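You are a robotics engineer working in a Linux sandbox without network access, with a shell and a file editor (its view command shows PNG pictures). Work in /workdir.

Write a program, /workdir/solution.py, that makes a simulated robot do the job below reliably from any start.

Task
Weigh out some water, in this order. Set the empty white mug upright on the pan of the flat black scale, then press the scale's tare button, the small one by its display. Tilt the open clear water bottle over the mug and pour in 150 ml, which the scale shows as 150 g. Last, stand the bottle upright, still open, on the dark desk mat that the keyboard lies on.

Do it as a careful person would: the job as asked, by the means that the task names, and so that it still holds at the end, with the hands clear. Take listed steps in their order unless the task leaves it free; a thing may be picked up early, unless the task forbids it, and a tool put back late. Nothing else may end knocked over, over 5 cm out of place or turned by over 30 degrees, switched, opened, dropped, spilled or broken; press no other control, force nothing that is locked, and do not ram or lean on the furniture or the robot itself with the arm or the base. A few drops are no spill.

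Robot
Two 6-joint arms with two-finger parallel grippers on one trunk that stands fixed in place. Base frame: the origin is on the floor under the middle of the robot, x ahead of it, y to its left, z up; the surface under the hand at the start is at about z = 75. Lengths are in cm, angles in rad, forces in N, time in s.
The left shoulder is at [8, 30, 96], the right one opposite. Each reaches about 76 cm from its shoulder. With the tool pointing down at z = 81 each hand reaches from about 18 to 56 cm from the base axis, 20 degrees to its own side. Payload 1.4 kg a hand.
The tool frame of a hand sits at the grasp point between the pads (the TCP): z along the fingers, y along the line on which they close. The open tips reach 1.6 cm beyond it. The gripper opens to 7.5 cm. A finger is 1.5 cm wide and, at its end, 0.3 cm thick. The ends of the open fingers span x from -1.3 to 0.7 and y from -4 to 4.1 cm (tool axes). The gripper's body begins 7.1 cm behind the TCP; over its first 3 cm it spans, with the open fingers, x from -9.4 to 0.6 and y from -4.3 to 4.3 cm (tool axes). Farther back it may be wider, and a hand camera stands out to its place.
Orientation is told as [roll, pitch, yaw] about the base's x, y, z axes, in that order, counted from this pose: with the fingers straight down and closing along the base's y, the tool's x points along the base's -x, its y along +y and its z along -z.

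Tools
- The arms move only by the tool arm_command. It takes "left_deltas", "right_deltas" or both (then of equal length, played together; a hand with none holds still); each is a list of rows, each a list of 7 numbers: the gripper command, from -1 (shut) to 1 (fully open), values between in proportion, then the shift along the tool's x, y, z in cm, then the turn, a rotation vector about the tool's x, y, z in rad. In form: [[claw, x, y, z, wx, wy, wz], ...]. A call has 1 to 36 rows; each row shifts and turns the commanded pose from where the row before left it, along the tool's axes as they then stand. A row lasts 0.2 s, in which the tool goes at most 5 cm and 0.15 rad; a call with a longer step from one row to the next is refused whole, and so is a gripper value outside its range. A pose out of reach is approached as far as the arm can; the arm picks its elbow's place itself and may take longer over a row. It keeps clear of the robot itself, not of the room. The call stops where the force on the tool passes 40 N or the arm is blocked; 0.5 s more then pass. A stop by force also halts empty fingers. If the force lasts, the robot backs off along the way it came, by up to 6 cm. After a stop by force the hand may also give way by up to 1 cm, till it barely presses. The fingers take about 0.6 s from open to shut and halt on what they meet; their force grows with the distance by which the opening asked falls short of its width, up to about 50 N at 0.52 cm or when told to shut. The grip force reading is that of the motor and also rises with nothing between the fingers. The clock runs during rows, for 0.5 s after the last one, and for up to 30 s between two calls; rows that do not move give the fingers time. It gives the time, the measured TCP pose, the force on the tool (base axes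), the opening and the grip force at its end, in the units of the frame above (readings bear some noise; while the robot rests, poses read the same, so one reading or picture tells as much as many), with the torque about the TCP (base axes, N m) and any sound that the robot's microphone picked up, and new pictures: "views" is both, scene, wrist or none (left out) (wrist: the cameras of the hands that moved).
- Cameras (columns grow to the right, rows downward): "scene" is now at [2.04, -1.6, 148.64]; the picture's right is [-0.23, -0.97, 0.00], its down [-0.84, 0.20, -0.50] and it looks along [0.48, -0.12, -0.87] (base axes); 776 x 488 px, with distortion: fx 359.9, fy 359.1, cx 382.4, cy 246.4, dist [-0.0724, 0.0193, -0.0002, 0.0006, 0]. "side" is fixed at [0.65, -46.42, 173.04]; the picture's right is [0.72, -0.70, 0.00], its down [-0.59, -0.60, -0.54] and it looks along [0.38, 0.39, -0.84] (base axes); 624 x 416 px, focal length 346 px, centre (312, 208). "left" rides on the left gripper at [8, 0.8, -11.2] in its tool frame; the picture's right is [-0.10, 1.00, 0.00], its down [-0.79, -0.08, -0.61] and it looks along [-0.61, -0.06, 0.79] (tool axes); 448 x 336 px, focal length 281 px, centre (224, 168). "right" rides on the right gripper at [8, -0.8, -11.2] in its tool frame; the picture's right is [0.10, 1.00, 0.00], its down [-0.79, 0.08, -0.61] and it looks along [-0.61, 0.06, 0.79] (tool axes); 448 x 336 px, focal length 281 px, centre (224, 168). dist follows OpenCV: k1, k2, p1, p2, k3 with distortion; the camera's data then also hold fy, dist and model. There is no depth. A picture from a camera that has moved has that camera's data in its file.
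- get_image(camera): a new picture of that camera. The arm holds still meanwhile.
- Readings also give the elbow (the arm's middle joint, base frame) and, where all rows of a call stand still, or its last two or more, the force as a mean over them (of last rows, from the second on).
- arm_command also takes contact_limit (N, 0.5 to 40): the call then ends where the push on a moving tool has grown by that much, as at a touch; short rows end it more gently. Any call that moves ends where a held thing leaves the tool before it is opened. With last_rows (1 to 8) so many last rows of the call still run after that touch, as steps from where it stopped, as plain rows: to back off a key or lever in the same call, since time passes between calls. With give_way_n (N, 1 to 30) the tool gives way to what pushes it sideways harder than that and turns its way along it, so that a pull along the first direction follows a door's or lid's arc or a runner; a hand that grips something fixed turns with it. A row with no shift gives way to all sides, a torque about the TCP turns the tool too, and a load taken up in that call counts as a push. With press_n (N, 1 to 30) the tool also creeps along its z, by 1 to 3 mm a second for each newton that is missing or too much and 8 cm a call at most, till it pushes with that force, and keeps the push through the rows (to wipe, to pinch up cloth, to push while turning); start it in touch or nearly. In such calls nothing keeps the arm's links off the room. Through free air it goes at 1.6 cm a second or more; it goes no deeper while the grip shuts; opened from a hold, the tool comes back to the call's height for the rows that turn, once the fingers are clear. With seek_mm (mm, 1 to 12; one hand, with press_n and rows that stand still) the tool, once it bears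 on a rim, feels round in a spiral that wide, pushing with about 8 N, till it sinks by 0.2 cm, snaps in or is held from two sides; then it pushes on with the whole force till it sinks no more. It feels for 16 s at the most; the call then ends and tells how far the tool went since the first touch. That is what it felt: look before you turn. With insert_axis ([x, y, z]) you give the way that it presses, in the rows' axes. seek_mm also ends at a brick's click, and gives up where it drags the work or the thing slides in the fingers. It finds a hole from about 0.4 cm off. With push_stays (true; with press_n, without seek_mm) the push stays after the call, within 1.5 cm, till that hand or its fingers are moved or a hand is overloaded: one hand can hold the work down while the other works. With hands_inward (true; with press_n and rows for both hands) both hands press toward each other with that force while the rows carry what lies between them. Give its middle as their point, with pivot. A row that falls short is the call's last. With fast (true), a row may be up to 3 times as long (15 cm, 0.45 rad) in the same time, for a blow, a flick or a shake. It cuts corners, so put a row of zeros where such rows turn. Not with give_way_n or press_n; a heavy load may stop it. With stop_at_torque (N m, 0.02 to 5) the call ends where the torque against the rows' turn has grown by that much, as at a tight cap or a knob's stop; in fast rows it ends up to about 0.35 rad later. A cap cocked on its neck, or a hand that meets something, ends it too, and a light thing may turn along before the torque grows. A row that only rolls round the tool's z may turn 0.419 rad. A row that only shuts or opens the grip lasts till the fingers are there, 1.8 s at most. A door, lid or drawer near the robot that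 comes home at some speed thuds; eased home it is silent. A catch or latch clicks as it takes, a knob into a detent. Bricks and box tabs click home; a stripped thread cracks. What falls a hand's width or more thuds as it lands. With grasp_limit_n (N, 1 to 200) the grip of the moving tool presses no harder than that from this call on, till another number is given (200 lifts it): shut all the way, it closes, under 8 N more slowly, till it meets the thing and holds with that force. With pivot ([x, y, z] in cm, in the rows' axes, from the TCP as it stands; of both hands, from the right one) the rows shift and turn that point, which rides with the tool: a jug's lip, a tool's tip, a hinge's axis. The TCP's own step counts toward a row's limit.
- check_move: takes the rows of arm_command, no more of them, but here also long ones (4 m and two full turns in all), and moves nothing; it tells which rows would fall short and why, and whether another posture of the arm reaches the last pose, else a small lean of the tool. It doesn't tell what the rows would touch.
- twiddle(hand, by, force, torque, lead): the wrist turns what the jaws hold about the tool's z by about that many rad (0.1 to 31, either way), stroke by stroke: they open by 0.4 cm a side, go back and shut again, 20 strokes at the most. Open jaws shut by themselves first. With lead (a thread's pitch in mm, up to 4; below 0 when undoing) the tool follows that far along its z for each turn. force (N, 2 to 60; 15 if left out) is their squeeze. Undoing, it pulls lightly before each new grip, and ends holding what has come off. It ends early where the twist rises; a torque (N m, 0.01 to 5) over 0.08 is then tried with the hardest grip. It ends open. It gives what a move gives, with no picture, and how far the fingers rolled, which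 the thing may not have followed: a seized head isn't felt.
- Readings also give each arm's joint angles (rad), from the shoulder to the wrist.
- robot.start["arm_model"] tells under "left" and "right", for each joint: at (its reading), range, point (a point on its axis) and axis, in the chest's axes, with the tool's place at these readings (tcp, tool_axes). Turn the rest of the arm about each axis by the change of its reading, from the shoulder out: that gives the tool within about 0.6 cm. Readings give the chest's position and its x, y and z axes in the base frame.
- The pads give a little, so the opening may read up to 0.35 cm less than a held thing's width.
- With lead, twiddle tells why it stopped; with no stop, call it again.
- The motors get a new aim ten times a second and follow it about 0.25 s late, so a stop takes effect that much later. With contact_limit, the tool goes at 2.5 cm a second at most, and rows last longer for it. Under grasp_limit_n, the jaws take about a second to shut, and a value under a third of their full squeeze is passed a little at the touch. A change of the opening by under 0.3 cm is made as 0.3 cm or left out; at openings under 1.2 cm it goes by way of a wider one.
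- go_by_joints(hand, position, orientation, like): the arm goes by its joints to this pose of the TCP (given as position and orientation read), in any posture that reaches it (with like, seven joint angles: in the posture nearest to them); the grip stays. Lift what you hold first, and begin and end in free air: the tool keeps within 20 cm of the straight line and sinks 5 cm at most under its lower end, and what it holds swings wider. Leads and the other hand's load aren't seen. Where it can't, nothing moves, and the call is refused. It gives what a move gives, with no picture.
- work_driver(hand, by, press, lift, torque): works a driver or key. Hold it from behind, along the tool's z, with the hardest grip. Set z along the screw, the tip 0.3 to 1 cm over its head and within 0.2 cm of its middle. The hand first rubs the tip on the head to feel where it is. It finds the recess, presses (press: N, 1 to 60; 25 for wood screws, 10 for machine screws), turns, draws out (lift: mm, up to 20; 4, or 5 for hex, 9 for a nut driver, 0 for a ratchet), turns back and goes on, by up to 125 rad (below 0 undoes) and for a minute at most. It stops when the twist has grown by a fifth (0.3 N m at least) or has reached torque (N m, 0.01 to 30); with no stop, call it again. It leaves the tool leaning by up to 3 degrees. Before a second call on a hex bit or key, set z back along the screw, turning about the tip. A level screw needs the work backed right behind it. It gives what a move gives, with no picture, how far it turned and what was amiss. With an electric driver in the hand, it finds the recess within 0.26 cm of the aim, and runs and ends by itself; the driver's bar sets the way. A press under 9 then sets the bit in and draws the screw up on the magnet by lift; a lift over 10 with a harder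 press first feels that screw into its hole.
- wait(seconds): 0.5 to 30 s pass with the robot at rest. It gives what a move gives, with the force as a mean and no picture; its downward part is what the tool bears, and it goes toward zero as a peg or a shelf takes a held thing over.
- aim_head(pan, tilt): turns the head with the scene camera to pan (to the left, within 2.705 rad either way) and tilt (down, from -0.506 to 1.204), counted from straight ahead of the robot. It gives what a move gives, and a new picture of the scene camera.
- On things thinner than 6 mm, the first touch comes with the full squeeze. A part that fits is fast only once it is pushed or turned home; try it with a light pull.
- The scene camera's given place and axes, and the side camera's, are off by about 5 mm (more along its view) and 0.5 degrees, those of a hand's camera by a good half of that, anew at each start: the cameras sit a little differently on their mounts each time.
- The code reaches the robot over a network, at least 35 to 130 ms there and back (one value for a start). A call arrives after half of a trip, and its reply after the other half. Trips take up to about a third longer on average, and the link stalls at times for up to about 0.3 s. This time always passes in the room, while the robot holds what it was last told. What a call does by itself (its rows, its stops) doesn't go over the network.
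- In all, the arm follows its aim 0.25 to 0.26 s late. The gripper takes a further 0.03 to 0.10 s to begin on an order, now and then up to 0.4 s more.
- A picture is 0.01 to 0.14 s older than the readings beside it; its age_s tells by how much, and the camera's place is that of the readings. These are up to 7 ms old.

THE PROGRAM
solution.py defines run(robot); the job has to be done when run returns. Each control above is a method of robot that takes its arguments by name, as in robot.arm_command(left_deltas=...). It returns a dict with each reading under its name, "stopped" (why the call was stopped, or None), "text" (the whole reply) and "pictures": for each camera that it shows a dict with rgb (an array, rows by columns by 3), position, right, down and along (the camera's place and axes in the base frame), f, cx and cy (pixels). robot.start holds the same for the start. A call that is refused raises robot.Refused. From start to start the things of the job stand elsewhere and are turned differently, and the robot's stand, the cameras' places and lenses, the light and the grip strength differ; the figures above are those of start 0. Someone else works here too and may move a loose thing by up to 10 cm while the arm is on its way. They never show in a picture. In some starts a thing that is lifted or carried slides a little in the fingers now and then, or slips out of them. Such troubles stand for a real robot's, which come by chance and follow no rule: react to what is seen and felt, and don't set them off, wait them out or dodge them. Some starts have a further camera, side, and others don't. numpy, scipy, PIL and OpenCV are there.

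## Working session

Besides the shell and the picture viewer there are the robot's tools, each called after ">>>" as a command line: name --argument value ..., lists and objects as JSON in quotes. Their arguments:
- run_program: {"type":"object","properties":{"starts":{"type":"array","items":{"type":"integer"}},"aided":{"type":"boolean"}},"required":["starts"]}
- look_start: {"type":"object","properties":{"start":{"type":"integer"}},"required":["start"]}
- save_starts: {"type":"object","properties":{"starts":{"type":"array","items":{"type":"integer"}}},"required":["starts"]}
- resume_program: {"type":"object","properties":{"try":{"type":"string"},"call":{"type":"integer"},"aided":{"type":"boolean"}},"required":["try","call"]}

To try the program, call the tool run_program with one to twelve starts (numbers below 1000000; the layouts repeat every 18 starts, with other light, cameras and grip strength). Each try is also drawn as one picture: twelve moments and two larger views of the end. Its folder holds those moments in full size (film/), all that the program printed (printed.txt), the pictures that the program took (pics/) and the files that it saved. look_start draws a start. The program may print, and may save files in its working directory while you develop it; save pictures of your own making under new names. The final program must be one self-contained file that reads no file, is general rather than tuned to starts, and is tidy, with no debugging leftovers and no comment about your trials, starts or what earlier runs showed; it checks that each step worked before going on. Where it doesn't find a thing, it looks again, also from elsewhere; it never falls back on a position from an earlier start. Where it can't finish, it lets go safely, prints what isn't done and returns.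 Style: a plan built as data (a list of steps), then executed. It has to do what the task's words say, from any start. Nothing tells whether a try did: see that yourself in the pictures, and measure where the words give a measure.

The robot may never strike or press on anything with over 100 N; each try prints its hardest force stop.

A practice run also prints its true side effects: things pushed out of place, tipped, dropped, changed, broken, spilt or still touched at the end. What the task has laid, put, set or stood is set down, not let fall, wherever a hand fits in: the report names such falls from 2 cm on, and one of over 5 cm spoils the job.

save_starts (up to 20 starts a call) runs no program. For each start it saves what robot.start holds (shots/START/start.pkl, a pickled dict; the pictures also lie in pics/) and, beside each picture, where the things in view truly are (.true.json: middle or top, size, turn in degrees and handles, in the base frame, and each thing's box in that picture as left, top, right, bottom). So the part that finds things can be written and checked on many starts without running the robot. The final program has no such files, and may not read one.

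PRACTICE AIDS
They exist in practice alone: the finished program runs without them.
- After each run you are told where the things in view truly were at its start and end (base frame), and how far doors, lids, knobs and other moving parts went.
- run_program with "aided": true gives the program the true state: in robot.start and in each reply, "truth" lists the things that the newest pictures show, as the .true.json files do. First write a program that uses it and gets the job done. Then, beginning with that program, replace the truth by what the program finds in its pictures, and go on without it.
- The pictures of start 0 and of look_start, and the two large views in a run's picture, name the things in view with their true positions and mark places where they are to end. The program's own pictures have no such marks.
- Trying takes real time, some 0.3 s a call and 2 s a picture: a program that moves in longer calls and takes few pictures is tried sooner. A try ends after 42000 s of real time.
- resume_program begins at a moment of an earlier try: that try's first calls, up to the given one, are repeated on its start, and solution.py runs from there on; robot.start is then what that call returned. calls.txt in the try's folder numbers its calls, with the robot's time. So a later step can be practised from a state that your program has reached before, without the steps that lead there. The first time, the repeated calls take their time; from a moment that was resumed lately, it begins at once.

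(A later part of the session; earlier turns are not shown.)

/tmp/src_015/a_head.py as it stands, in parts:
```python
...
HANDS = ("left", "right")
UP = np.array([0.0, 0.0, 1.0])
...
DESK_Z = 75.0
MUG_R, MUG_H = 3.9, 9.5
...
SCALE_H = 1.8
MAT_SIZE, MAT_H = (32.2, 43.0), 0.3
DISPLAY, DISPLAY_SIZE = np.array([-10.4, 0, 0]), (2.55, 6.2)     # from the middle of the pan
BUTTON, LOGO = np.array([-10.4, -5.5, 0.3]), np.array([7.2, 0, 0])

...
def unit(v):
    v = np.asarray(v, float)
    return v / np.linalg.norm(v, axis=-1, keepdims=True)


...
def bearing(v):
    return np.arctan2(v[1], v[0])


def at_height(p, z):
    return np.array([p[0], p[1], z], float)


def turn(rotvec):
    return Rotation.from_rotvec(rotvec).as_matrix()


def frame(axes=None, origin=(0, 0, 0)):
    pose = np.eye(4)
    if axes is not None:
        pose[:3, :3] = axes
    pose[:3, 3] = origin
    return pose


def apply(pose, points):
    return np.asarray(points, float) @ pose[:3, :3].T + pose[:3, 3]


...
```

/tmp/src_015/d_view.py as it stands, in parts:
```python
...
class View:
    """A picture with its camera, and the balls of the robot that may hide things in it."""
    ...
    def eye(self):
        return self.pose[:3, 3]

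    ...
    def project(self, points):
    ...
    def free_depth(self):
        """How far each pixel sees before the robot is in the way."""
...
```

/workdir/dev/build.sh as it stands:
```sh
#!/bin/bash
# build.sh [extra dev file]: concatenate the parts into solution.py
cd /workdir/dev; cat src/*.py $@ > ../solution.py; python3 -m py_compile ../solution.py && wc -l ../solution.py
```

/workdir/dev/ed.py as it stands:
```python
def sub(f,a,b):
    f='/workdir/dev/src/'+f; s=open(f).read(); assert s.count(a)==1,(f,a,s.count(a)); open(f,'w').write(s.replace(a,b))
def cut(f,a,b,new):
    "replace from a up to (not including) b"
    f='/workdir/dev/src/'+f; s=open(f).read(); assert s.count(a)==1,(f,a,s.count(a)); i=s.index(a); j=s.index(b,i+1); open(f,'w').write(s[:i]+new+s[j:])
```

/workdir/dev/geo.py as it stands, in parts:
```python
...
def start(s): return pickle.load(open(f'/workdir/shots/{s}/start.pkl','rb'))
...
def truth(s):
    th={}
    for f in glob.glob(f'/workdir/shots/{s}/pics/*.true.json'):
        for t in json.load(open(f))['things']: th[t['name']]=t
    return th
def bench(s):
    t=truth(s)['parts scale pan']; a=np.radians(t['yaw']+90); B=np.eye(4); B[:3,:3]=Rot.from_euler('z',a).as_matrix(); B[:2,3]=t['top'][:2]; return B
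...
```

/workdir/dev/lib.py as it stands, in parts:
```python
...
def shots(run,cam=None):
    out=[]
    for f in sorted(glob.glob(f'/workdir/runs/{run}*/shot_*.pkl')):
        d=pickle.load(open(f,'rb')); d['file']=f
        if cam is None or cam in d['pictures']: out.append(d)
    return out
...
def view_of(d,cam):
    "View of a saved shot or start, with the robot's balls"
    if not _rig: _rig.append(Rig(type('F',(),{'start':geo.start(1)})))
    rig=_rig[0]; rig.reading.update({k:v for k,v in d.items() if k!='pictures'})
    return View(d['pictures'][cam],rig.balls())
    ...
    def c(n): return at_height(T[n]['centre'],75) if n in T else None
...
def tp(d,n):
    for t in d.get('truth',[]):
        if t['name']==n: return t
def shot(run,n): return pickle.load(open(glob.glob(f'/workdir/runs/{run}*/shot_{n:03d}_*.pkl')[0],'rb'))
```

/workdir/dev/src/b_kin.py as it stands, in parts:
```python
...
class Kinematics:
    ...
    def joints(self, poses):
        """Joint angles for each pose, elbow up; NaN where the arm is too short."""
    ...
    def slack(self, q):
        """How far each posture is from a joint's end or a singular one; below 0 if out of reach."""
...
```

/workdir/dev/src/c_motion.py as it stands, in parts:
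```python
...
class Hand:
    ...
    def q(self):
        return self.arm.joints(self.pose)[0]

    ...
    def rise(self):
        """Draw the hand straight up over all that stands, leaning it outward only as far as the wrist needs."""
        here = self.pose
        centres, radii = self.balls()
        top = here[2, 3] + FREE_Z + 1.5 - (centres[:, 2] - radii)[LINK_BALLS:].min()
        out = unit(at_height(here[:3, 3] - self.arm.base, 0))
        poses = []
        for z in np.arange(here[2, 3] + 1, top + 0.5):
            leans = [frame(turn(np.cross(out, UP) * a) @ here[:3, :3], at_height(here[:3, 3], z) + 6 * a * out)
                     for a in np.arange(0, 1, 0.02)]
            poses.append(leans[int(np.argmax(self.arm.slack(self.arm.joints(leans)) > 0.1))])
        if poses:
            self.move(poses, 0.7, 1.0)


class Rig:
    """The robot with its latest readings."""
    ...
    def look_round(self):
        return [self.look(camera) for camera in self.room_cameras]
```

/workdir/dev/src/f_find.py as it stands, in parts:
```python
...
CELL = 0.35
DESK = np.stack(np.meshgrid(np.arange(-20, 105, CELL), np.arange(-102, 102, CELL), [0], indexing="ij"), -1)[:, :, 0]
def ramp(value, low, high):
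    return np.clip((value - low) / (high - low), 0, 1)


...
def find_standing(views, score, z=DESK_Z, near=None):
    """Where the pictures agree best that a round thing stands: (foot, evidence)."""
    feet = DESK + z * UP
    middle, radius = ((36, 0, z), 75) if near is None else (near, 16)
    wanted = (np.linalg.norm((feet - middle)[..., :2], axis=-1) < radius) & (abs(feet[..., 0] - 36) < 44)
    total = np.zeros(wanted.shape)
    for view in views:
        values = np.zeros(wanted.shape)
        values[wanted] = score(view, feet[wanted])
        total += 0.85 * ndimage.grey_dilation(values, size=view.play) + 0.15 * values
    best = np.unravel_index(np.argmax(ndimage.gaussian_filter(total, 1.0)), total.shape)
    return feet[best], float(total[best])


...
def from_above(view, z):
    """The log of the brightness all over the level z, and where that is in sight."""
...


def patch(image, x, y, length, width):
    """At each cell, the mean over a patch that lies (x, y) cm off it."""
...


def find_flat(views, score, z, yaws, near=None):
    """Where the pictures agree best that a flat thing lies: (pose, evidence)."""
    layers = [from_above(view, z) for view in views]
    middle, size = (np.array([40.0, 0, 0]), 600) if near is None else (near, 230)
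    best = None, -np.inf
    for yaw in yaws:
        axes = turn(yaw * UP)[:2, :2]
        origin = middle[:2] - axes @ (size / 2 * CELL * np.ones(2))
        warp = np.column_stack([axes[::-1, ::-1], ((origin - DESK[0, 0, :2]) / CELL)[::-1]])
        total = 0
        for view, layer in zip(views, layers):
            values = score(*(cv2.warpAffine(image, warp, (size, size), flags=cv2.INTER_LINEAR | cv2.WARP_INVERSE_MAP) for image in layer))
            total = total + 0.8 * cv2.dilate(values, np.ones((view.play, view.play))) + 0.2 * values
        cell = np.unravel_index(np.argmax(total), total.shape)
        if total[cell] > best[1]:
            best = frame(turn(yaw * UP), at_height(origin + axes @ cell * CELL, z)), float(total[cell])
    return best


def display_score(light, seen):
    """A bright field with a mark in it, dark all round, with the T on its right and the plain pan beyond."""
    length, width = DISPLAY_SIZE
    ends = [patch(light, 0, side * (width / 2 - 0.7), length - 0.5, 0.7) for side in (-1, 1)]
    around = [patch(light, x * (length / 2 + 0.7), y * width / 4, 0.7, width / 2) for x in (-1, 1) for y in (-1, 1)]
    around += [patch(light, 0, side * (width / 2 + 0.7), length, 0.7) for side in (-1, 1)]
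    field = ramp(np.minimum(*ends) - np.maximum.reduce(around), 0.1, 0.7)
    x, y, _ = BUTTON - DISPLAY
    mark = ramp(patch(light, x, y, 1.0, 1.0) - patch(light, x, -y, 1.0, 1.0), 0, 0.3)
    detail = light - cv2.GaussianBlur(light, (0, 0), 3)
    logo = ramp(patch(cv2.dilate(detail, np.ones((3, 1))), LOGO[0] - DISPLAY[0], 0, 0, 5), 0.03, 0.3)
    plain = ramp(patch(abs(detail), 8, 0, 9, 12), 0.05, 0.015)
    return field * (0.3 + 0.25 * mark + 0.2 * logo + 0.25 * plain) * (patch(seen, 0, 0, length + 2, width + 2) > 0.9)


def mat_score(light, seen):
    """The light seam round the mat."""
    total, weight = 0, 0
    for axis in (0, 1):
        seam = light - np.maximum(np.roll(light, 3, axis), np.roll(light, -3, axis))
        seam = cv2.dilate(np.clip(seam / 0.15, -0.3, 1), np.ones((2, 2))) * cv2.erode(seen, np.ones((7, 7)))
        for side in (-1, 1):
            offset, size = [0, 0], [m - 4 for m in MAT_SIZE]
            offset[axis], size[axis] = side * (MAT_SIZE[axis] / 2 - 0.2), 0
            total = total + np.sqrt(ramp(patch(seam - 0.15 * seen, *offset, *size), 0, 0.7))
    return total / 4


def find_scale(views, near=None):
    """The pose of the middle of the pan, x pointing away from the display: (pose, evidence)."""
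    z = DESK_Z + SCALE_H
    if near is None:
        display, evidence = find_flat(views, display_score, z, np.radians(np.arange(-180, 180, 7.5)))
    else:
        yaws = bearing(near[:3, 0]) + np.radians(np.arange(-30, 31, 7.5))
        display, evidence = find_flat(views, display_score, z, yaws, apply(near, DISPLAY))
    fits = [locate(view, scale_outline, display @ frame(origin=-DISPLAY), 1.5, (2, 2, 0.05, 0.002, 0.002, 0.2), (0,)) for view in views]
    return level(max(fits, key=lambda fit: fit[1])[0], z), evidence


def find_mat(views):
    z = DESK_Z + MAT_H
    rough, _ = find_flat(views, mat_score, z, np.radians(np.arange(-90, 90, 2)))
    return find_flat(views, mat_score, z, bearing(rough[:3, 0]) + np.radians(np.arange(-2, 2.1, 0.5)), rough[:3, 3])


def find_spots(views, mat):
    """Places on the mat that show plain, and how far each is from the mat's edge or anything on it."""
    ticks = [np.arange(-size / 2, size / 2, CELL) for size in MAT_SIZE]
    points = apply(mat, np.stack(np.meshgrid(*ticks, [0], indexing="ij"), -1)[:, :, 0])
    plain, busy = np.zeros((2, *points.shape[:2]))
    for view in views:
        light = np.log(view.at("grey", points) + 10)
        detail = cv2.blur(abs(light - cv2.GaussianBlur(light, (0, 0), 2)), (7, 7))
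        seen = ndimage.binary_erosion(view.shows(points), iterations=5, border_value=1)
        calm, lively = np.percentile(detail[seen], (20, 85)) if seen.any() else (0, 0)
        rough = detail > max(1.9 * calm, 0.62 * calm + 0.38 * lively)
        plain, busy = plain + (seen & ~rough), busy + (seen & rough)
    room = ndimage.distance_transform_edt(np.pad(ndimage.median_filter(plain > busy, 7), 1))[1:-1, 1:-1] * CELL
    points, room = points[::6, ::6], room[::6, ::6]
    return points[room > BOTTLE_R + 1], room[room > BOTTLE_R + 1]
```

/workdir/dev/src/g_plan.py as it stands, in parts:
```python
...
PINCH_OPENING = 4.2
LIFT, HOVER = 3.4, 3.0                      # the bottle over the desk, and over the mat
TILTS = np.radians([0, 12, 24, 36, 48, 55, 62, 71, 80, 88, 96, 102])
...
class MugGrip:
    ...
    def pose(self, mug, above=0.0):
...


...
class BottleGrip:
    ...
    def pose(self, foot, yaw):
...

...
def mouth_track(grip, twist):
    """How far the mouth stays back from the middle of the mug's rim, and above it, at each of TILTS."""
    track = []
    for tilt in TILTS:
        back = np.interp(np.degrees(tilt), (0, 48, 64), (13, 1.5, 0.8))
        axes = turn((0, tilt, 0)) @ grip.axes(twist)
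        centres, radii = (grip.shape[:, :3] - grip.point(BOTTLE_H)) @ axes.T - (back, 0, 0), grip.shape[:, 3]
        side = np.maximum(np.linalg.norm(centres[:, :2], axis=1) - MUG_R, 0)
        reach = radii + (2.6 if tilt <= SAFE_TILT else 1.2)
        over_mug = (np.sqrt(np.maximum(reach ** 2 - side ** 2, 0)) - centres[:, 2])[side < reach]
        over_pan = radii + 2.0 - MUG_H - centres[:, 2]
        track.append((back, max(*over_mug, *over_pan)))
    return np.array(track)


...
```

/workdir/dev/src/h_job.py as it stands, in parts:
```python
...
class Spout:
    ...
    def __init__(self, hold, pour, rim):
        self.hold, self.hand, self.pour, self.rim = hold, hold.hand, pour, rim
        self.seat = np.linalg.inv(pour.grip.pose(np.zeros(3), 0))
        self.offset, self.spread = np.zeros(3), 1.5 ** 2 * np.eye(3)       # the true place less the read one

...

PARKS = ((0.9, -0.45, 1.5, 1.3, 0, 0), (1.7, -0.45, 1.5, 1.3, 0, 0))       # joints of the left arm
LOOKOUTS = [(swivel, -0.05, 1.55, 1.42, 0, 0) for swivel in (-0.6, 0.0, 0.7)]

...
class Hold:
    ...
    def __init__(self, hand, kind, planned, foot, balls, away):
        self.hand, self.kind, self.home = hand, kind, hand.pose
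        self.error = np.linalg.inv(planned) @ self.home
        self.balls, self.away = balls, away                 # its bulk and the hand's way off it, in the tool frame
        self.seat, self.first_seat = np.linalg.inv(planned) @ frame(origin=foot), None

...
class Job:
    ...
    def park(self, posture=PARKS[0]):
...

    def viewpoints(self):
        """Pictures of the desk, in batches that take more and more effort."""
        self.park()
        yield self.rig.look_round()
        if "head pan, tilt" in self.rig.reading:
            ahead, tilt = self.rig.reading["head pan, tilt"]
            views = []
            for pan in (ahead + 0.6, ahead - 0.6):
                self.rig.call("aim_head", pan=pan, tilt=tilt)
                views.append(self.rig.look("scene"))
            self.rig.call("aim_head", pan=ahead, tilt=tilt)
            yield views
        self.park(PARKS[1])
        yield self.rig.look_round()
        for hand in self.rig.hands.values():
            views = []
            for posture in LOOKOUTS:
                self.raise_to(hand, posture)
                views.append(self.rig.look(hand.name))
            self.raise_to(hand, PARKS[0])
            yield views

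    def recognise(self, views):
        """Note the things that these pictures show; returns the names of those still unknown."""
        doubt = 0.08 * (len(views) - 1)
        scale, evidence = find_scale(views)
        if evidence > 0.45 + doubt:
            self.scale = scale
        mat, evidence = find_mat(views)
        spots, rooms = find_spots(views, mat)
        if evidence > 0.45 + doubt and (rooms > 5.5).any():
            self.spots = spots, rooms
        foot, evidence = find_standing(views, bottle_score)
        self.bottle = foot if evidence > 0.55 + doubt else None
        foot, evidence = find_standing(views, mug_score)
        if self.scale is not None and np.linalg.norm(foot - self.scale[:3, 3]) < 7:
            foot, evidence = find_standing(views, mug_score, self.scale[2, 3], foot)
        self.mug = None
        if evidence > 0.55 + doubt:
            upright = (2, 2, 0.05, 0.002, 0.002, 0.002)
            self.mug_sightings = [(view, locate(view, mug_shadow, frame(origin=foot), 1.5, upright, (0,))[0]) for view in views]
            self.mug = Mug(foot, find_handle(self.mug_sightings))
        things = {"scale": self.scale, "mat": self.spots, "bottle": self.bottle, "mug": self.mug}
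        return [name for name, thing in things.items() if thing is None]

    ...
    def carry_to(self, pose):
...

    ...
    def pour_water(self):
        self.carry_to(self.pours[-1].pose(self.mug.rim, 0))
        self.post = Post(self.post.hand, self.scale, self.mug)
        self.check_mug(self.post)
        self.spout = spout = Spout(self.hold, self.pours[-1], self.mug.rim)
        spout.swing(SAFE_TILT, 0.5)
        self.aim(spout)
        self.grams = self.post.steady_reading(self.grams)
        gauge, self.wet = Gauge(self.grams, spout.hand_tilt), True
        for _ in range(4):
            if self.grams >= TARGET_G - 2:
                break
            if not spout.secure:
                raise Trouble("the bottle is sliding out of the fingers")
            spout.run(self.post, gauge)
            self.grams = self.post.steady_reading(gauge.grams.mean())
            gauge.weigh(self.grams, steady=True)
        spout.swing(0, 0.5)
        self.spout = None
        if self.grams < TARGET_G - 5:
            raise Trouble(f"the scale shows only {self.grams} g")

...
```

```bash
cd /workdir/dev; ls /workdir/shots/*/pics/*side.png | wc -l; ls -d /workdir/shots/* | wc -l; python3 - <<'E'
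from ed import *
cut('f_find.py','def find_flat(','def display_score','''def find_flat(views, score, z, yaws, middle=(40, 0), radius=80):
    """Where, within `radius` of `middle`, the pictures agree best that a flat thing lies: (pose, evidence)."""
    layers, size = [from_above(view, z) for view in views], int(2 * (radius + 25) / CELL)
    wanted = np.hypot(*(np.indices((size, size)) - size / 2)) * CELL < radius
    best = None, -np.inf
    for yaw in yaws:
        axes = turn(yaw * UP)[:2, :2]
        origin = middle[:2] - axes @ (size / 2 * CELL * np.ones(2))
        warp = np.column_stack([axes[::-1, ::-1], ((origin - DESK[0, 0, :2]) / CELL)[::-1]])
        total = 0
        for view, layer in zip(views, layers):
            flags = cv2.INTER_LINEAR | cv2.WARP_INVERSE_MAP
            values = score(*(cv2.warpAffine(image, warp, (size, size), flags=flags) for image in layer))
            total = total + 0.8 * cv2.dilate(values, np.ones((view.play, view.play))) + 0.2 * values
        cell = np.unravel_index(np.argmax(total * wanted), total.shape)
        if total[cell] > best[1]:
            best = frame(turn(yaw * UP), at_height(origin + axes @ cell * CELL, z)), float(total[cell])
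    return best


''')
sub('f_find.py','yaws, apply(near, DISPLAY))','yaws, apply(near, DISPLAY), 20)')
sub('f_find.py','def mat_score(','''def keyboard_score(light, seen):
    """Long rows of keys side by side."""
    detail = np.clip(light - cv2.GaussianBlur(light, (0, 0), 2), -0.15, 0.15)
    rows = patch(detail, 0, 0, 0, 10)
    phase = 2 * np.pi * CELL / KEY_PITCH * np.arange(len(light), dtype=np.float32)[:, None]
    beat = np.hypot(*(patch(rows * wave(phase), 0, 0, 2 * KEY_PITCH, 0) for wave in (np.cos, np.sin)))
    beat = np.minimum.reduce([patch(beat, x, y, 0, 0) for x in (-2.7, 0, 2.7) for y in (-6, 6)])
    keys = patch(abs(detail - rows), 0, 0, 8, 20)
    return beat * ramp(keys, 0.015, 0.03) * (patch(seen, 0, 0, 8, 20) > 0.8)


def mat_score(''')
sub('a_head.py','MAT_SIZE, MAT_H = (32.2, 43.0), 0.3\n','MAT_SIZE, MAT_H = (32.2, 43.0), 0.3\nKEY_PITCH, KEY_H = 1.8, 1.5\n')
E
cat > t32.py <<'E'
from lib import *
def sets():
  for r in sorted(glob.glob('/workdir/runs/01[2-6]_*')):
    run=os.path.basename(r); s=int(run.split('start')[1])
    if run[:3]=='013' or run in('012_start11','015_start46'): continue
    fs=sorted(glob.glob(r+'/shot_*.pkl'))[:2]; S=[pickle.load(open(f,'rb')) for f in fs]
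    yield run,s,[view_of(d,c) for d in S for c in d['pictures'] if c not in HANDS]
if __name__=='__main__':
 for run,s,V in list(sets())[int(sys.argv[1])::2]:
  B=geo.bench(s%18); out=[]
  for v,nm in zip(V,('scene','side')):
    t=time.process_time(); Y=np.radians(np.arange(-90,90,4)); k,e=find_flat([v],keyboard_score,76.5,Y); t=time.process_time()-t
    w=View.__new__(View); w.__dict__.update(v.__dict__); fd=v.free_depth.copy()
    P=apply(B,np.array([(21.1+i*17,42+j*20,75.3) for i,j in((1,1),(1,-1),(-1,-1),(-1,1))]))
    cv2.fillConvexPoly(fd,v.project(P).round().astype(np.int32),0); w.__dict__['free_depth']=fd
    f,fe=find_flat([w],keyboard_score,76.5,Y)
    out.append(f'{nm} {apply(np.linalg.inv(B),k[:3,3])[:2].round()} {1000*e:.1f} false {1000*fe:.1f}')
  print(run,*out,round(t,1),flush=True)
E
export OMP_NUM_THREADS=1 OPENBLAS_NUM_THREADS=1; (python3 t32.py 0 > /tmp/a.txt 2>&1 & python3 t32.py 1 > /tmp/b.txt 2>&1; wait); cat /tmp/a.txt /tmp/b.txt | sed 's/_start/ /' | cut -c1-150
```

```text
36
36
012 0 scene [19. 47.] 42.9 false 19.7 side [20. 50.] 19.0 false 16.7 0.7
012 7 scene [21. 50.] 32.2 false 17.9 side [25. 49.] 33.8 false 25.4 0.7
012 9 scene [22. 49.] 39.7 false 17.9 side [17. 78.] 24.6 false 24.6 0.7
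014 12 scene [20. 49.] 32.9 false 16.0 side [21. 50.] 44.4 false 17.5 0.6
014 14 scene [20. 49.] 32.3 false 16.6 side [22. 48.] 32.8 false 22.9 0.6
014 16 scene [19. 50.] 41.4 false 15.2 side [23. 48.] 51.5 false 14.2 0.6
015 37 scene [21. 51.] 40.8 false 16.0 side [19. 50.] 33.1 false 16.6 0.6
015 40 scene [21. 51.] 35.9 false 16.4 side [-26.   9.] 27.3 false 27.3 0.7
015 42 scene [19. 47.] 41.5 false 18.2 side [24. 44.] 25.0 false 16.5 0.6
016 64 scene [-26. -32.] 28.3 false 28.3 side [24. 43.] 31.6 false 16.5 0.7
012 2 scene [20. 51.] 29.1 false 23.6 side [22. 49.] 36.4 false 16.7 0.7
012 8 scene [21. 50.] 34.9 false 25.9 side [22. 48.] 33.0 false 17.4 0.7
014 11 scene [21. 50.] 30.5 false 23.7 side [23. 48.] 40.8 false 18.7 0.7
014 13 scene [21. 51.] 33.7 false 19.9 side [23. 46.] 25.6 false 18.3 0.6
014 15 scene [21. 53.] 25.2 false 15.2 side [20. 50.] 32.4 false 21.0 0.6
014 17 scene [19. 51.] 24.9 false 20.2 side [22. 50.] 36.7 false 18.3 0.6
015 39 scene [20. 50.] 33.0 false 26.7 side [22. 47.] 27.1 false 24.5 0.6
015 41 scene [21. 50.] 40.1 false 14.7 side [21. 50.] 35.1 false 23.7 0.6
016 46 scene [24. 43.] 22.9 false 14.0 side [22. 45.] 26.2 false 17.2 0.6
016 82 scene [-26. -31.] 32.9 false 32.9 side [17. 48.] 19.1 false 18.1 0.6
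```

```bash
cd /workdir/dev; cat > t33.py <<'E'
from lib import *
for r in sorted(glob.glob('/workdir/runs/01[2-6]_*')):
    run=os.path.basename(r); S=[d for d in shots(run) if tp(d,'water bottle')]
    a=[d for d in S if 'pick_bottle/take' in d['tag']]; b=[d for d in S if 'pour_water/carry_to' in d['tag']]; c=[d for d in S if 'stand_bottle/carry_to' in d['tag']]
    f=lambda d:(round(tp(d,'water bottle')['centre'][2]-10.65-75,1),round(d['left_position'][2]-tp(d,'water bottle')['centre'][2],1),tp(d,'water bottle')['tilt'])
    print(run,'foot z, read-true, tilt:',*[f(d) for d in a[:2]],'upright',*[f(d) for d in b[:1]],'mat',*[f(d) for d in c[:1]])
d=shot('016_start64',123); rig=Rig(type('F',(),{'start':geo.start(10)})); rig.reading.update({k:v for k,v in d.items() if k!='pictures'}); L=rig.hands['left']
here=frame(L.pose[:3,:3],(10.82,55.48,86.08)); out=unit(at_height(here[:3,3]-L.arm.base,0))
for z in (86,89,92,95,98,101):
    leans=[frame(turn(np.cross(out,UP)*a)@here[:3,:3],at_height(here[:3,3],z)+6*a*out) for a in np.arange(0,1,.1)]; q=L.arm.joints(leans); print(z,L.arm.slack(q),q[0],q[5])
E
python3 t33.py | sed 's/np.float64//g'
```

```text
012_start0 foot z, read-true, tilt: upright mat
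012_start11 foot z, read-true, tilt: upright mat
012_start2 foot z, read-true, tilt: upright mat
012_start7 foot z, read-true, tilt: upright mat
012_start8 foot z, read-true, tilt: upright mat
012_start9 foot z, read-true, tilt: upright mat
013_start11 foot z, read-true, tilt: (0.0, -1.1, 0) (1.8, 0.5, 3) upright mat
014_start11 foot z, read-true, tilt: (0.0, -1.3, 0) (3.1, -1.2, 1) upright (2.6, -0.4, 5) mat (3.0, -0.7, 4)
014_start12 foot z, read-true, tilt: (0.0, -2.9, 0) (3.4, -2.6, 1) upright (4.9, -2.5, 5) mat (2.8, -2.1, 2)
014_start13 foot z, read-true, tilt: (0.0, -1.5, 0) (3.2, -1.4, 0) upright (2.9, -1.3, 5) mat (3.2, -1.2, 3)
014_start14 foot z, read-true, tilt: (0.0, -2.0, 2) (3.5, -2.0, 2) upright (3.9, -2.0, 6) mat (3.2, -1.9, 4)
014_start15 foot z, read-true, tilt: (0.0, -2.1, 1) (3.6, -2.0, 1) upright (3.4, -1.5, 1) mat (3.2, -1.6, 1)
014_start16 foot z, read-true, tilt: (0.0, -1.5, 0) (3.2, -1.3, 1) upright (2.8, -1.0, 4) mat (2.9, -1.1, 7)
014_start17 foot z, read-true, tilt: (0.1, -3.4, 3) (3.5, -3.1, 3) upright (4.9, -3.0, 7) mat (3.5, -2.8, 4)
015_start37 foot z, read-true, tilt: (0.0, -2.2, 1) (3.2, -2.2, 2) upright (3.8, -1.9, 5) mat (3.0, -2.0, 0)
015_start39 foot z, read-true, tilt: (0.0, -2.2, 0) (3.6, -2.1, 2) upright (3.1, -1.6, 4) mat (2.8, -1.8, 5)
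015_start40 foot z, read-true, tilt: (0.0, -1.3, 2) (3.3, -1.2, 2) upright (2.6, -0.8, 1) mat (2.9, -0.9, 2)
015_start41 foot z, read-true, tilt: (0.0, -1.0, 0) (3.1, -0.8, 1) upright (2.0, -0.4, 4) mat (3.2, -0.5, 1)
015_start42 foot z, read-true, tilt: (0.0, -1.8, 0) (3.0, -1.6, 1) upright (3.3, -1.5, 5) mat (3.5, -1.6, 5)
015_start46 foot z, read-true, tilt: (0.0, 0.1, 0) (3.2, 0.3, 1) upright mat
016_start46 foot z, read-true, tilt: (0.0, -0.0, 0) (3.1, 0.1, 1) upright (2.0, -0.4, 9) mat (2.1, -0.1, 11)
016_start64 foot z, read-true, tilt: (0.0, 0.3, 0) (3.1, 0.5, 0) upright (2.0, 0.0, 8) mat
016_start82 foot z, read-true, tilt: (0.0, 0.7, 1) (3.0, 0.9, 2) upright (1.3, 0.7, 6) mat (3.8, 0.5, 1)
86 [0.06 0.1  0.13 0.17 0.21 0.25 0.29 0.33 0.37 0.38] [ 1.9   0.93  1.73  1.47 -0.74 -0.53] [ 1.88  0.86  1.74  1.29 -0.92 -0.27]
89 [-0.01  0.02  0.05  0.09  0.13  0.16  0.2   0.25  0.29  0.33] [ 1.9   0.85  1.74  1.55 -0.74 -0.53] [ 1.88  0.78  1.74  1.37 -0.92 -0.27]
92 [-0.09 -0.06 -0.03  0.    0.04  0.08  0.12  0.16  0.2   0.24] [ 1.9   0.77  1.73  1.63 -0.74 -0.53] [ 1.88  0.71  1.72  1.46 -0.92 -0.27]
95 [-0.18 -0.15 -0.12 -0.09 -0.05 -0.02  0.02  0.06  0.1   0.15] [ 1.9   0.71  1.72  1.72 -0.74 -0.53] [ 1.88  0.65  1.69  1.55 -0.92 -0.27]
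98 [-0.28 -0.25 -0.21 -0.18 -0.15 -0.11 -0.08 -0.04  0.    0.05] [ 1.9   0.64  1.68  1.81 -0.74 -0.53] [ 1.88  0.6   1.64  1.65 -0.92 -0.27]
101 [-0.37 -0.34 -0.31 -0.28 -0.25 -0.21 -0.18 -0.14 -0.1  -0.06] [ 1.9   0.59  1.64  1.91 -0.74 -0.53] [ 1.88  0.56  1.59  1.75 -0.92 -0.27]
```

```bash
cd /workdir/dev; cat > /tmp/e2.py <<'E'
import sys; sys.path.insert(0,'/workdir/dev')
from ed import *
sub('c_motion.py','for a in np.arange(0, 1, 0.02)]','for a in np.arange(0, 1.5, 0.02)]')
sub('c_motion.py','poses.append(leans[int(np.argmax(self.arm.slack(self.arm.joints(leans)) > 0.1))])','poses.append(leans[int(np.argmax(np.minimum(self.arm.slack(self.arm.joints(leans)), 0.1)))])')
sub('g_plan.py','LIFT, HOVER = 3.4, 3.0 ','LIFT, HOVER = 4.0, 3.2 ')
sub('g_plan.py','over_pan = radii + 2.0 - MUG_H','over_pan = radii + 2.8 - MUG_H')
sub('h_job.py','''        self.error = np.linalg.inv(planned) @ self.home
''','''        self.error = np.linalg.inv(planned) @ self.home
        self.sag = (self.home - planned)[2, 3] * UP         # how much lower the hand is than it reads
''')
sub('h_job.py','self.offset, self.spread = np.zeros(3), 1.5 ** 2 * np.eye(3)       # the true place less the read one','self.offset, self.spread = -hold.sag, 1.5 ** 2 * np.eye(3)         # the true place less the read one')
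sub('h_job.py','self.carry_to(self.pours[-1].pose(self.mug.rim, 0))','self.carry_to(self.pours[-1].pose(self.mug.rim + self.hold.sag, 0))')
sub('h_job.py','''PARKS = ((0.9, -0.45, 1.5, 1.3, 0, 0), (1.7, -0.45, 1.5, 1.3, 0, 0))       # joints of the left arm
LOOKOUTS = [(swivel, -0.05, 1.55, 1.42, 0, 0) for swivel in (-0.6, 0.0, 0.7)]''','''PARKS = [(swivel, -0.45, 1.5, 1.3, 0, 0) for swivel in (0.9, 1.7, -0.1)]        # joints of the left arm
LOOKOUTS = [(swivel, -0.05, 1.55, 1.42, 0, 0) for swivel in (-0.6, 0.0, 0.6, 1.2)]''')
sub('h_job.py','''        self.park(PARKS[1])
        yield self.rig.look_round()
        for hand in self.rig.hands.values():
            views = []''','''        for posture in PARKS[1:]:
            self.park(posture)
            yield self.rig.look_round()
        self.park()
        for hand in self.rig.hands.values():
            views = []''')
sub('f_find.py','return beat * ramp(keys, 0.015, 0.03) * (patch(seen, 0, 0, 8, 20) > 0.8)','return ramp(beat, 0.01, 0.04) * ramp(keys, 0.015, 0.03) * (patch(seen, 0, 0, 8, 20) > 0.8)')
cut('f_find.py','def find_mat(','def find_spots(','''def find_mat(views):
    """The pose of the mat, or None unless its seam is plain in all pictures or the keyboard shows on it."""
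    z = DESK_Z + MAT_H
    rough, _ = find_flat(views, mat_score, z, np.radians(np.arange(-90, 90, 2)))
    yaws = bearing(rough[:3, 0]) + np.radians(np.arange(-2, 2.1, 0.5))
    mat, evidence = find_flat(views, mat_score, z, yaws, rough[:3, 3], 4)
    keyboard, _ = find_flat(views, keyboard_score, DESK_Z + KEY_H, np.radians(np.arange(-90, 90, 4)))
    lies_on = (abs(apply(np.linalg.inv(mat), keyboard[:3, 3])[:2]) < np.array(MAT_SIZE) / 2 - 2).all()
    return mat if evidence > (0.4 + 0.1 * len(views) if lies_on else 0.1 + 0.55 * len(views)) else None


''')
sub('h_job.py','''        mat, evidence = find_mat(views)
        spots, rooms = find_spots(views, mat)
        if evidence > 0.45 + doubt and (rooms > 5.5).any():
            self.spots = spots, rooms
''','''        mat = find_mat(views)
        spots, rooms = ([], []) if mat is None else find_spots(views, mat)
        if max(rooms, default=0) > 5.5:
            self.spots = spots, rooms
''')
sub('f_find.py','''    middle, radius = ((36, 0, z), 75) if near is None else (near, 16)
    wanted = (np.linalg.norm((feet - middle)[..., :2], axis=-1) < radius) & (abs(feet[..., 0] - 36) < 44)
''','''    if near is None:
        wanted = (abs(feet[..., 0] - 36) < 44) & (abs(feet[..., 1]) < 80)
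    else:
        wanted = np.linalg.norm((feet - near)[..., :2], axis=-1) < 16
''')
E
python3 /tmp/e2.py; ./build.sh; cat > t34.py <<'E'
from t32 import *
for run,s,V in list(sets())[int(sys.argv[1])::2]:
  T=geo.truth(s%18)['desk mat']['centre']; out=[]
  for W in (V,V[:1],V[1:]):
    t=time.process_time(); m=find_mat(W)
    if m is None: out.append('none'); continue
    sp,ro=find_spots(W,m); P=apply(np.linalg.inv(geo.bench(s%18)),sp[ro>5.5]) if (ro>5.5).any() else np.zeros((1,3))
    out.append(f'{np.linalg.norm(m[:2,3]-T[:2]):.0f}cm r{ro.max():.0f} y<{P[:,1].max():.0f}')
  print(run,*out,sep=' | ',flush=True)
E
export OMP_NUM_THREADS=1 OPENBLAS_NUM_THREADS=1; (python3 t34.py 0 > /tmp/a.txt 2>&1 & python3 t34.py 1 > /tmp/b.txt 2>&1; wait); cat /tmp/a.txt /tmp/b.txt | cut -c1-150;  grep -v "find_\|SLIDE" ../runs/016_start64/log.txt | cut -c1-135 | awk '/tare/{f=1} /watch/{f=0} f' | grep -v settle
```

```text
1950 ../solution.py
012_start0 | 0cm r9 y<36 | 1cm r9 y<39 | 1cm r9 y<34
012_start7 | 0cm r9 y<37 | 0cm r9 y<37 | 0cm r9 y<38
012_start9 | 1cm r9 y<31 | 2cm r9 y<37 | 0cm r9 y<31
014_start12 | 0cm r9 y<34 | 2cm r9 y<34 | 1cm r9 y<39
014_start14 | 1cm r9 y<34 | 1cm r9 y<36 | 1cm r9 y<37
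014_start16 | 1cm r9 y<36 | 2cm r9 y<38 | 1cm r9 y<37
015_start37 | 1cm r9 y<38 | 1cm r9 y<40 | 1cm r9 y<39
015_start40 | 1cm r8 y<31 | 1cm r9 y<40 | 1cm r9 y<32
015_start42 | 0cm r9 y<37 | 1cm r9 y<39 | 0cm r9 y<38
016_start64 | 0cm r9 y<37 | none | 0cm r9 y<37
012_start2 | 0cm r9 y<36 | 1cm r9 y<38 | 1cm r9 y<40
012_start8 | 1cm r9 y<37 | 1cm r9 y<39 | 0cm r10 y<38
014_start11 | 0cm r9 y<35 | 1cm r9 y<37 | 0cm r9 y<37
014_start13 | 0cm r9 y<38 | 1cm r9 y<37 | 1cm r9 y<38
014_start15 | 1cm r9 y<38 | 1cm r9 y<39 | 1cm r10 y<42
014_start17 | 1cm r9 y<35 | 1cm r9 y<35 | 0cm r9 y<38
015_start39 | 1cm r9 y<37 | 1cm r9 y<37 | 1cm r9 y<37
015_start41 | 0cm r9 y<38 | 1cm r9 y<39 | 0cm r9 y<38
016_start46 | 1cm r9 y<37 | none | 0cm r9 y<40
016_start82 | none | none | 1cm r9 y<38
#34 t55.6 tare/press_tare/travel l n22 [35.78 18.89 83.91] F [0.2 0.7 1.2] w 0.0 42.5 
#36    locate panel_outline q 0.52 at [38.64 31.05 76.04] d [-1.01  0.17 -0.76] rot [-1.5  2.1  5. ]
#36    READ None exp 0 true tilt 0
#37 t63.5 tare/press_tare/travel l n28 [36.19 20.13 83.6 ] F [-3.5  0.7  0. ] w 0.0 42.6 
#38    locate panel_outline q 0.91 at [37.28 32.23 76.74] d [-2.37  1.35 -0.06] rot [0.5 0.1 6.9]
#38    READ 300 exp 0 true tilt 0
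#39    locate panel_outline q 0.89 at [37.26 32.21 76.66] d [-2.39  1.33 -0.14] rot [0.6 0.3 6.8]
#40 t65.8 tare/press_tare/close_in/line l n4 [35.52 20.89 83.28] F [ 2.6 -1.9  0. ] w 0.0 42.1 
#42    locate panel_outline q 0.76 at [37.28 32.25 76.7 ] d [0.01 0.04 0.04] rot [ 0.3 -0.   0.3]
#43 t68.2 tare/press_tare/close_in/line l n4 [35.6  20.87 81.12] F [ 1.4 -0.1  2.3] w 0.0 41.9 
#45    locate panel_outline q 0.73 at [37.41 32.28 76.63] d [ 0.13  0.03 -0.07] rot [ 0.9  0.4 -0.2]
#46 t70.3 tare/press_tare/line l n2 [35.03 21.29 79.63] F [-2.2 -0.3  0.7] w 0.0 42.5 
#48 t73.2 tare/press_tare l n6 [35.85 20.94 78.13] F [-1.8  0.1 10.9] w 0.0 42.3 
   TEXT ['heard: click']
#49 t75.0 tare/press_tare/line l n6 [35.12 21.28 81.68] F [-3.4 -0.2 -1.3] w 0.0 42.6 
#52    locate panel_outline q 0.73 at [37.3  32.21 76.72] d [-0.11 -0.07 -0.08] rot [0.6 0.1 0.1]
#52    READ None exp 0 true tilt 0
#53 t80.9 tare/press_tare/travel l n9 [35.15 20.85 84.38] F [-3.3  0.5  0.1] w 0.0 42.8 
#55    locate panel_outline q 0.94 at [37.17 31.77 76.62] d [-0.24 -0.51 -0.18] rot [-1.  -0.5  0.5]
#55    READ 0 exp 0 true tilt 0
#56    locate panel_outline q 0.95 at [37.18 31.77 76.62] d [-0.23 -0.51 -0.18] rot [-1.2 -0.4  0.4]
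#57 t84.2 tare/press_tare/close_in/line l n5 [34.93 20.7  80.71] F [0.8 1.4 4. ] w 0.0 42.6 
#58    locate panel_outline q 0.87 at [37.25 31.68 76.54] d [ 0.07 -0.09 -0.08] rot [-1.1 -0.1 -0.3]
#59 t85.5 tare/press_tare/line l n2 [34.97 20.54 79.65] F [-0.2  0.7  1.7] w 0.0 42.0 
#60 t87.8 tare/press_tare l n7 [35.   20.62 78.16] F [-2.9  0.2 16.2] w 0.0 41.5 
   TEXT ['heard: click']
#61 t89.6 tare/press_tare/line l n6 [34.39 20.81 80.89] F [-0.7 -0.5 -2.7] w 0.0 42.1 
#64    locate panel_outline q 0.98 at [37.15 31.76 76.59] d [-0.1   0.08 -0.21] rot [-1.3 -0.4  0.2]
#64    READ 0 exp 0 true tilt 0
```

```bash
cd /workdir/dev; cat >> devtools.py <<'E'
import os as _os
_init=Rig.__init__
def _ini(self,robot):
    _init(self,robot)
    if 1000<=int(_os.getcwd().split('start')[-1])<2000: self.room_cameras=['scene']
Rig.__init__=_ini
E
./build.sh devtools.py; python3 -c "print([n%18 for n in (64,82,1000,1001)])"
```

```text
2013 ../solution.py
[10, 10, 10, 11]
```

>>> run_program --starts '[64,82,1000,1001]' --aided true

```text
start 64: the program ran to its end; ended at 417 s after 392 calls; force stops 0; side effects: spilled 6 ml or g; something was spilt; picture: runs/017_start64/film.png
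truly, at the start (base frame, cm): mug middle [52.9, 8.7, 79.7], turned 123.0 degrees; parts scale pan top [39.5, 31.0, 76.8], turned -45.0 degrees; parts scale tare button middle [36.0, 19.7, 76.9], slid to -0.0 (shut 0.0, open 0.2); water bottle middle [17.0, 51.0, 85.6], turned 156.0 degrees; desk mat middle [27.8, 72.4, 75.1], turned -48.0 degrees; parts scale middle [38.2, 29.7, 75.9], turned -45.0 degrees; memory card middle [44.5, 51.3, 75.1], turned -5.0 degrees; memory card middle [47.7, 55.3, 75.1], turned -63.0 degrees; blue backup stick middle [55.7, 53.9, 75.4], turned 65.0 degrees; spare drive middle [52.2, 59.3, 75.1], turned -21.0 degrees; orange rescue stick middle [59.7, 56.5, 75.4], turned 30.0 degrees; lid middle [7.1, 49.5, 75.6], turned -45.0 degrees; white data plug at the switch middle [71.5, 59.5, 76.5], turned -45.0 degrees
truly, at the end (base frame, cm): mug middle [41.2, 32.0, 81.5], turned 63.0 degrees; parts scale pan top [39.5, 31.0, 76.8], turned -45.0 degrees; parts scale tare button middle [36.0, 19.7, 76.9], slid to -0.0 (shut 0.0, open 0.2); water bottle middle [31.3, 59.8, 85.9], turned 159.0 degrees; desk mat middle [27.8, 72.4, 75.1], turned -48.0 degrees; lid middle [7.1, 49.5, 75.6], turned -45.0 degrees
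truly, parts that move: parts scale tare button slides from 0 (shut) to 2 (open) mm: -0 at the start, -0 to 2 on the way, -0 at the end; top pedestal drawer slides from 0 (shut) to 455 (open) mm: 0 at the start, 0 to 0 on the way, 0 at the end; space bar slides from 0 (shut) to 2 (open) mm: -0 at the start, -0 to -0 on the way, -0 at the end; Alt key slides from 0 (shut) to 2 (open) mm: -0 at the start, -0 to -0 on the way, -0 at the end; Menu key slides from 0 (shut) to 2 (open) mm: -0 at the start, -0 to -0 on the way, -0 at the end; FN key slides from 0 (shut) to 2 (open) mm: -0 at the start, -0 to -0 on the way, -0 at the end; Alt Gr key slides from 0 (shut) to 2 (open) mm: -0 at the start, -0 to -0 on the way, -0 at the end; left Ctrl key slides from 0 (shut) to 2 (open) mm: -0 at the start, -0 to -0 on the way, -0 at the end
Could not pour in 150 g: the scale shows only 19 g.
Done; the scale shows 150 g.

start 82: the program ran to its end; ended at 974 s after 228 calls; force stops 0; side effects: none; picture: runs/017_start82/film.png
truly, at the start (base frame, cm): mug middle [52.9, 8.7, 79.7], turned 123.0 degrees; parts scale pan top [39.5, 31.0, 76.8], turned -45.0 degrees; parts scale tare button middle [36.0, 19.7, 76.9], slid to -0.0 (shut 0.0, open 0.2); water bottle middle [17.0, 51.0, 85.6], turned 156.0 degrees; desk mat middle [27.8, 72.4, 75.1], turned -48.0 degrees; parts scale middle [38.2, 29.7, 75.9], turned -45.0 degrees; memory card middle [44.5, 51.3, 75.1], turned -5.0 degrees; memory card middle [47.7, 55.3, 75.1], turned -63.0 degrees; blue backup stick middle [55.7, 53.9, 75.4], turned 65.0 degrees; spare drive middle [52.2, 59.3, 75.1], turned -21.0 degrees; orange rescue stick middle [59.7, 56.5, 75.4], turned 30.0 degrees; lid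 middle [7.1, 49.5, 75.6], turned -45.0 degrees
truly, at the end (base frame, cm): mug middle [52.9, 8.7, 79.7], turned 123.0 degrees; parts scale pan top [39.5, 31.0, 76.8], turned -45.0 degrees; parts scale tare button middle [36.0, 19.7, 76.9], slid to -0.0 (shut 0.0, open 0.2); water bottle middle [17.0, 51.0, 85.6], turned 156.0 degrees; desk mat middle [27.8, 72.4, 75.1], turned -48.0 degrees; lid middle [7.1, 49.5, 75.6], turned -45.0 degrees
truly, parts that move: parts scale tare button slides from 0 (shut) to 2 (open) mm: -0 at the start, -0 to -0 on the way, -0 at the end; right Ctrl key slides from 0 (shut) to 2 (open) mm: -0 at the start, -0 to -0 on the way, -0 at the end; Alt Gr key slides from 0 (shut) to 2 (open) mm: -0 at the start, -0 to -0 on the way, -0 at the end; right Shift key slides from 0 (shut) to 2 (open) mm: -0 at the start, -0 to -0 on the way, -0 at the end; Slash key slides from 0 (shut) to 2 (open) mm: -0 at the start, -0 to -0 on the way, -0 at the end; full stop key slides from 0 (shut) to 2 (open) mm: -0 at the start, -0 to -0 on the way, -0 at the end; right arrow key slides from 0 (shut) to 2 (open) mm: -0 at the start, -0 to -0 on the way, -0 at the end; down arrow key slides from 0 (shut) to 2 (open) mm: -0 at the start, -0 to -0 on the way, -0 at the end
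Could not find the scale, the mug, the bottle and the mat: no picture shows the mat.
Could not find the scale, the mug, the bottle and the mat: no picture shows the mat.
Could not find the scale, the mug, the bottle and the mat: no picture shows the mat.
Could not find the scale, the mug, the bottle and the mat: no picture shows the mat.
Could not find the scale, the mug, the bottle and the mat: no picture shows the mat.
Could not find the scale, the mug, the bottle and the mat: no picture shows the mat.
Could not find the scale, the mug, the bottle and the mat: no picture shows the mat.
Not done: find the scale, the mug, the bottle and the mat; pick up the mug; set the mug on the scale's pan; press the tare button; bring a camera over the display; pick up the bottle; pour in 150 g; stand the bottle on the mat; draw the hands clear.

start 1000: the program ran to its end; ended at 434 s after 312 calls; force stops 0; side effects: none; picture: runs/017_start1000/film.png
truly, at the start (base frame, cm): mug middle [52.9, 8.7, 79.7], turned 123.0 degrees; parts scale pan top [39.5, 31.0, 76.8], turned -45.0 degrees; parts scale tare button middle [36.0, 19.7, 76.9], slid to -0.0 (shut 0.0, open 0.2); water bottle middle [17.0, 51.0, 85.6], turned 156.0 degrees; desk mat middle [27.8, 72.4, 75.1], turned -48.0 degrees; parts scale middle [38.2, 29.7, 75.9], turned -45.0 degrees; memory card middle [44.5, 51.3, 75.1], turned -5.0 degrees; memory card middle [47.7, 55.3, 75.1], turned -63.0 degrees; blue backup stick middle [55.7, 53.9, 75.4], turned 65.0 degrees; spare drive middle [52.2, 59.3, 75.1], turned -21.0 degrees; orange rescue stick middle [59.7, 56.5, 75.4], turned 30.0 degrees; lid middle [7.1, 49.5, 75.6], turned -45.0 degrees
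truly, at the end (base frame, cm): mug middle [40.8, 32.9, 81.5], turned 61.0 degrees; parts scale pan top [39.5, 31.0, 76.8], turned -45.0 degrees; parts scale tare button middle [36.0, 19.7, 76.9], slid to -0.0 (shut 0.0, open 0.2); water bottle middle [35.7, 58.2, 85.9], turned 152.0 degrees; desk mat middle [27.8, 72.4, 75.1], turned -48.0 degrees; lid middle [7.1, 49.5, 75.6], turned -45.0 degrees
truly, parts that move: parts scale tare button slides from 0 (shut) to 2 (open) mm: -0 at the start, -0 to 2 on the way, -0 at the end; right arrow key slides from 0 (shut) to 2 (open) mm: -0 at the start, -0 to -0 on the way, -0 at the end; down arrow key slides from 0 (shut) to 2 (open) mm: -0 at the start, -0 to -0 on the way, -0 at the end; left arrow key slides from 0 (shut) to 2 (open) mm: -0 at the start, -0 to -0 on the way, -0 at the end; up arrow key slides from 0 (shut) to 2 (open) mm: -0 at the start, -0 to -0 on the way, -0 at the end; right Ctrl key slides from 0 (shut) to 2 (open) mm: -0 at the start, -0 to -0 on the way, -0 at the end; Alt Gr key slides from 0 (shut) to 2 (open) mm: -0 at the start, -0 to -0 on the way, -0 at the end; space bar slides from 0 (shut) to 2 (open) mm: -0 at the start, -0 to -0 on the way, -0 at the end
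Could not find the scale, the mug, the bottle and the mat: no picture shows the bottle.
Could not pick up the mug: the hand's camera does not see the mug where it should be.
Could not set the mug on the scale's pan: the left hand was stopped: stopped in row 10 (left hand): the held thing left the tool; the commanded pose is now the measured one.
Done; the scale shows 153 g.

start 1001: the program ran to its end; ended at 198 s after 199 calls; force stops 0; side effects: none; picture: runs/017_start1001/film.png
truly, at the start (base frame, cm): mug middle [44.9, -40.7, 79.7], turned 25.0 degrees; parts scale pan top [49.8, -11.0, 76.8], turned -90.0 degrees; parts scale tare button middle [39.4, -16.5, 76.9], slid to -0.0 (shut 0.0, open 0.2); water bottle middle [36.2, 12.8, 85.6], turned 7.0 degrees; desk mat middle [70.9, 26.5, 75.1], turned -93.0 degrees; lid middle [40.0, 25.0, 75.6], turned -90.0 degrees; FN key middle [62.4, 43.8, 76.1], slid to -0.0 (shut 0.0, open 0.2); left Ctrl key middle [61.3, 45.6, 76.1], slid to -0.0 (shut 0.0, open 0.2); Menu key middle [63.4, 42.2, 76.1], slid to -0.0 (shut 0.0, open 0.2); Alt key middle [64.4, 40.6, 76.2], slid to -0.0 (shut 0.0, open 0.2); left Shift key middle [63.3, 45.7, 76.3], slid to -0.0 (shut 0.0, open 0.2); Z key middle [64.9, 43.1, 76.4], slid to -0.0 (shut 0.0, open 0.2); space bar middle [67.4, 35.8, 76.2], slid to -0.0 (shut 0.0, open 0.2); X key middle [65.9, 41.5, 76.4], slid to -0.0 (shut 0.0, open 0.2); C key middle [66.9, 39.9, 76.4], slid to -0.0 (shut 0.0, open 0.2); V key middle [67.9, 38.3, 76.4], slid to -0.0 (shut 0.0, open 0.2)
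truly, at the end (base frame, cm): mug middle [50.7, -11.5, 81.5], turned 11.0 degrees; parts scale pan top [49.8, -11.0, 76.8], turned -90.0 degrees; parts scale tare button middle [39.4, -16.5, 76.9], slid to -0.0 (shut 0.0, open 0.2); water bottle middle [62.9, 14.8, 85.9], turned 24.0 degrees; desk mat middle [70.9, 26.5, 75.1], turned -93.0 degrees
truly, parts that move: parts scale tare button slides from 0 (shut) to 2 (open) mm: -0 at the start, -0 to 0.9 on the way, -0 at the end; FN key slides from 0 (shut) to 2 (open) mm: -0 at the start, -0 to -0 on the way, -0 at the end; left Ctrl key slides from 0 (shut) to 2 (open) mm: -0 at the start, -0 to -0 on the way, -0 at the end; Menu key slides from 0 (shut) to 2 (open) mm: -0 at the start, -0 to -0 on the way, -0 at the end; Alt key slides from 0 (shut) to 2 (open) mm: -0 at the start, -0 to -0 on the way, -0 at the end; left Shift key slides from 0 (shut) to 2 (open) mm: -0 at the start, -0 to -0 on the way, -0 at the end; Z key slides from 0 (shut) to 2 (open) mm: -0 at the start, -0 to -0 on the way, -0 at the end; space bar slides from 0 (shut) to 2 (open) mm: -0 at the start, -0 to -0 on the way, -0 at the end
Done; the scale shows 148 g.
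```

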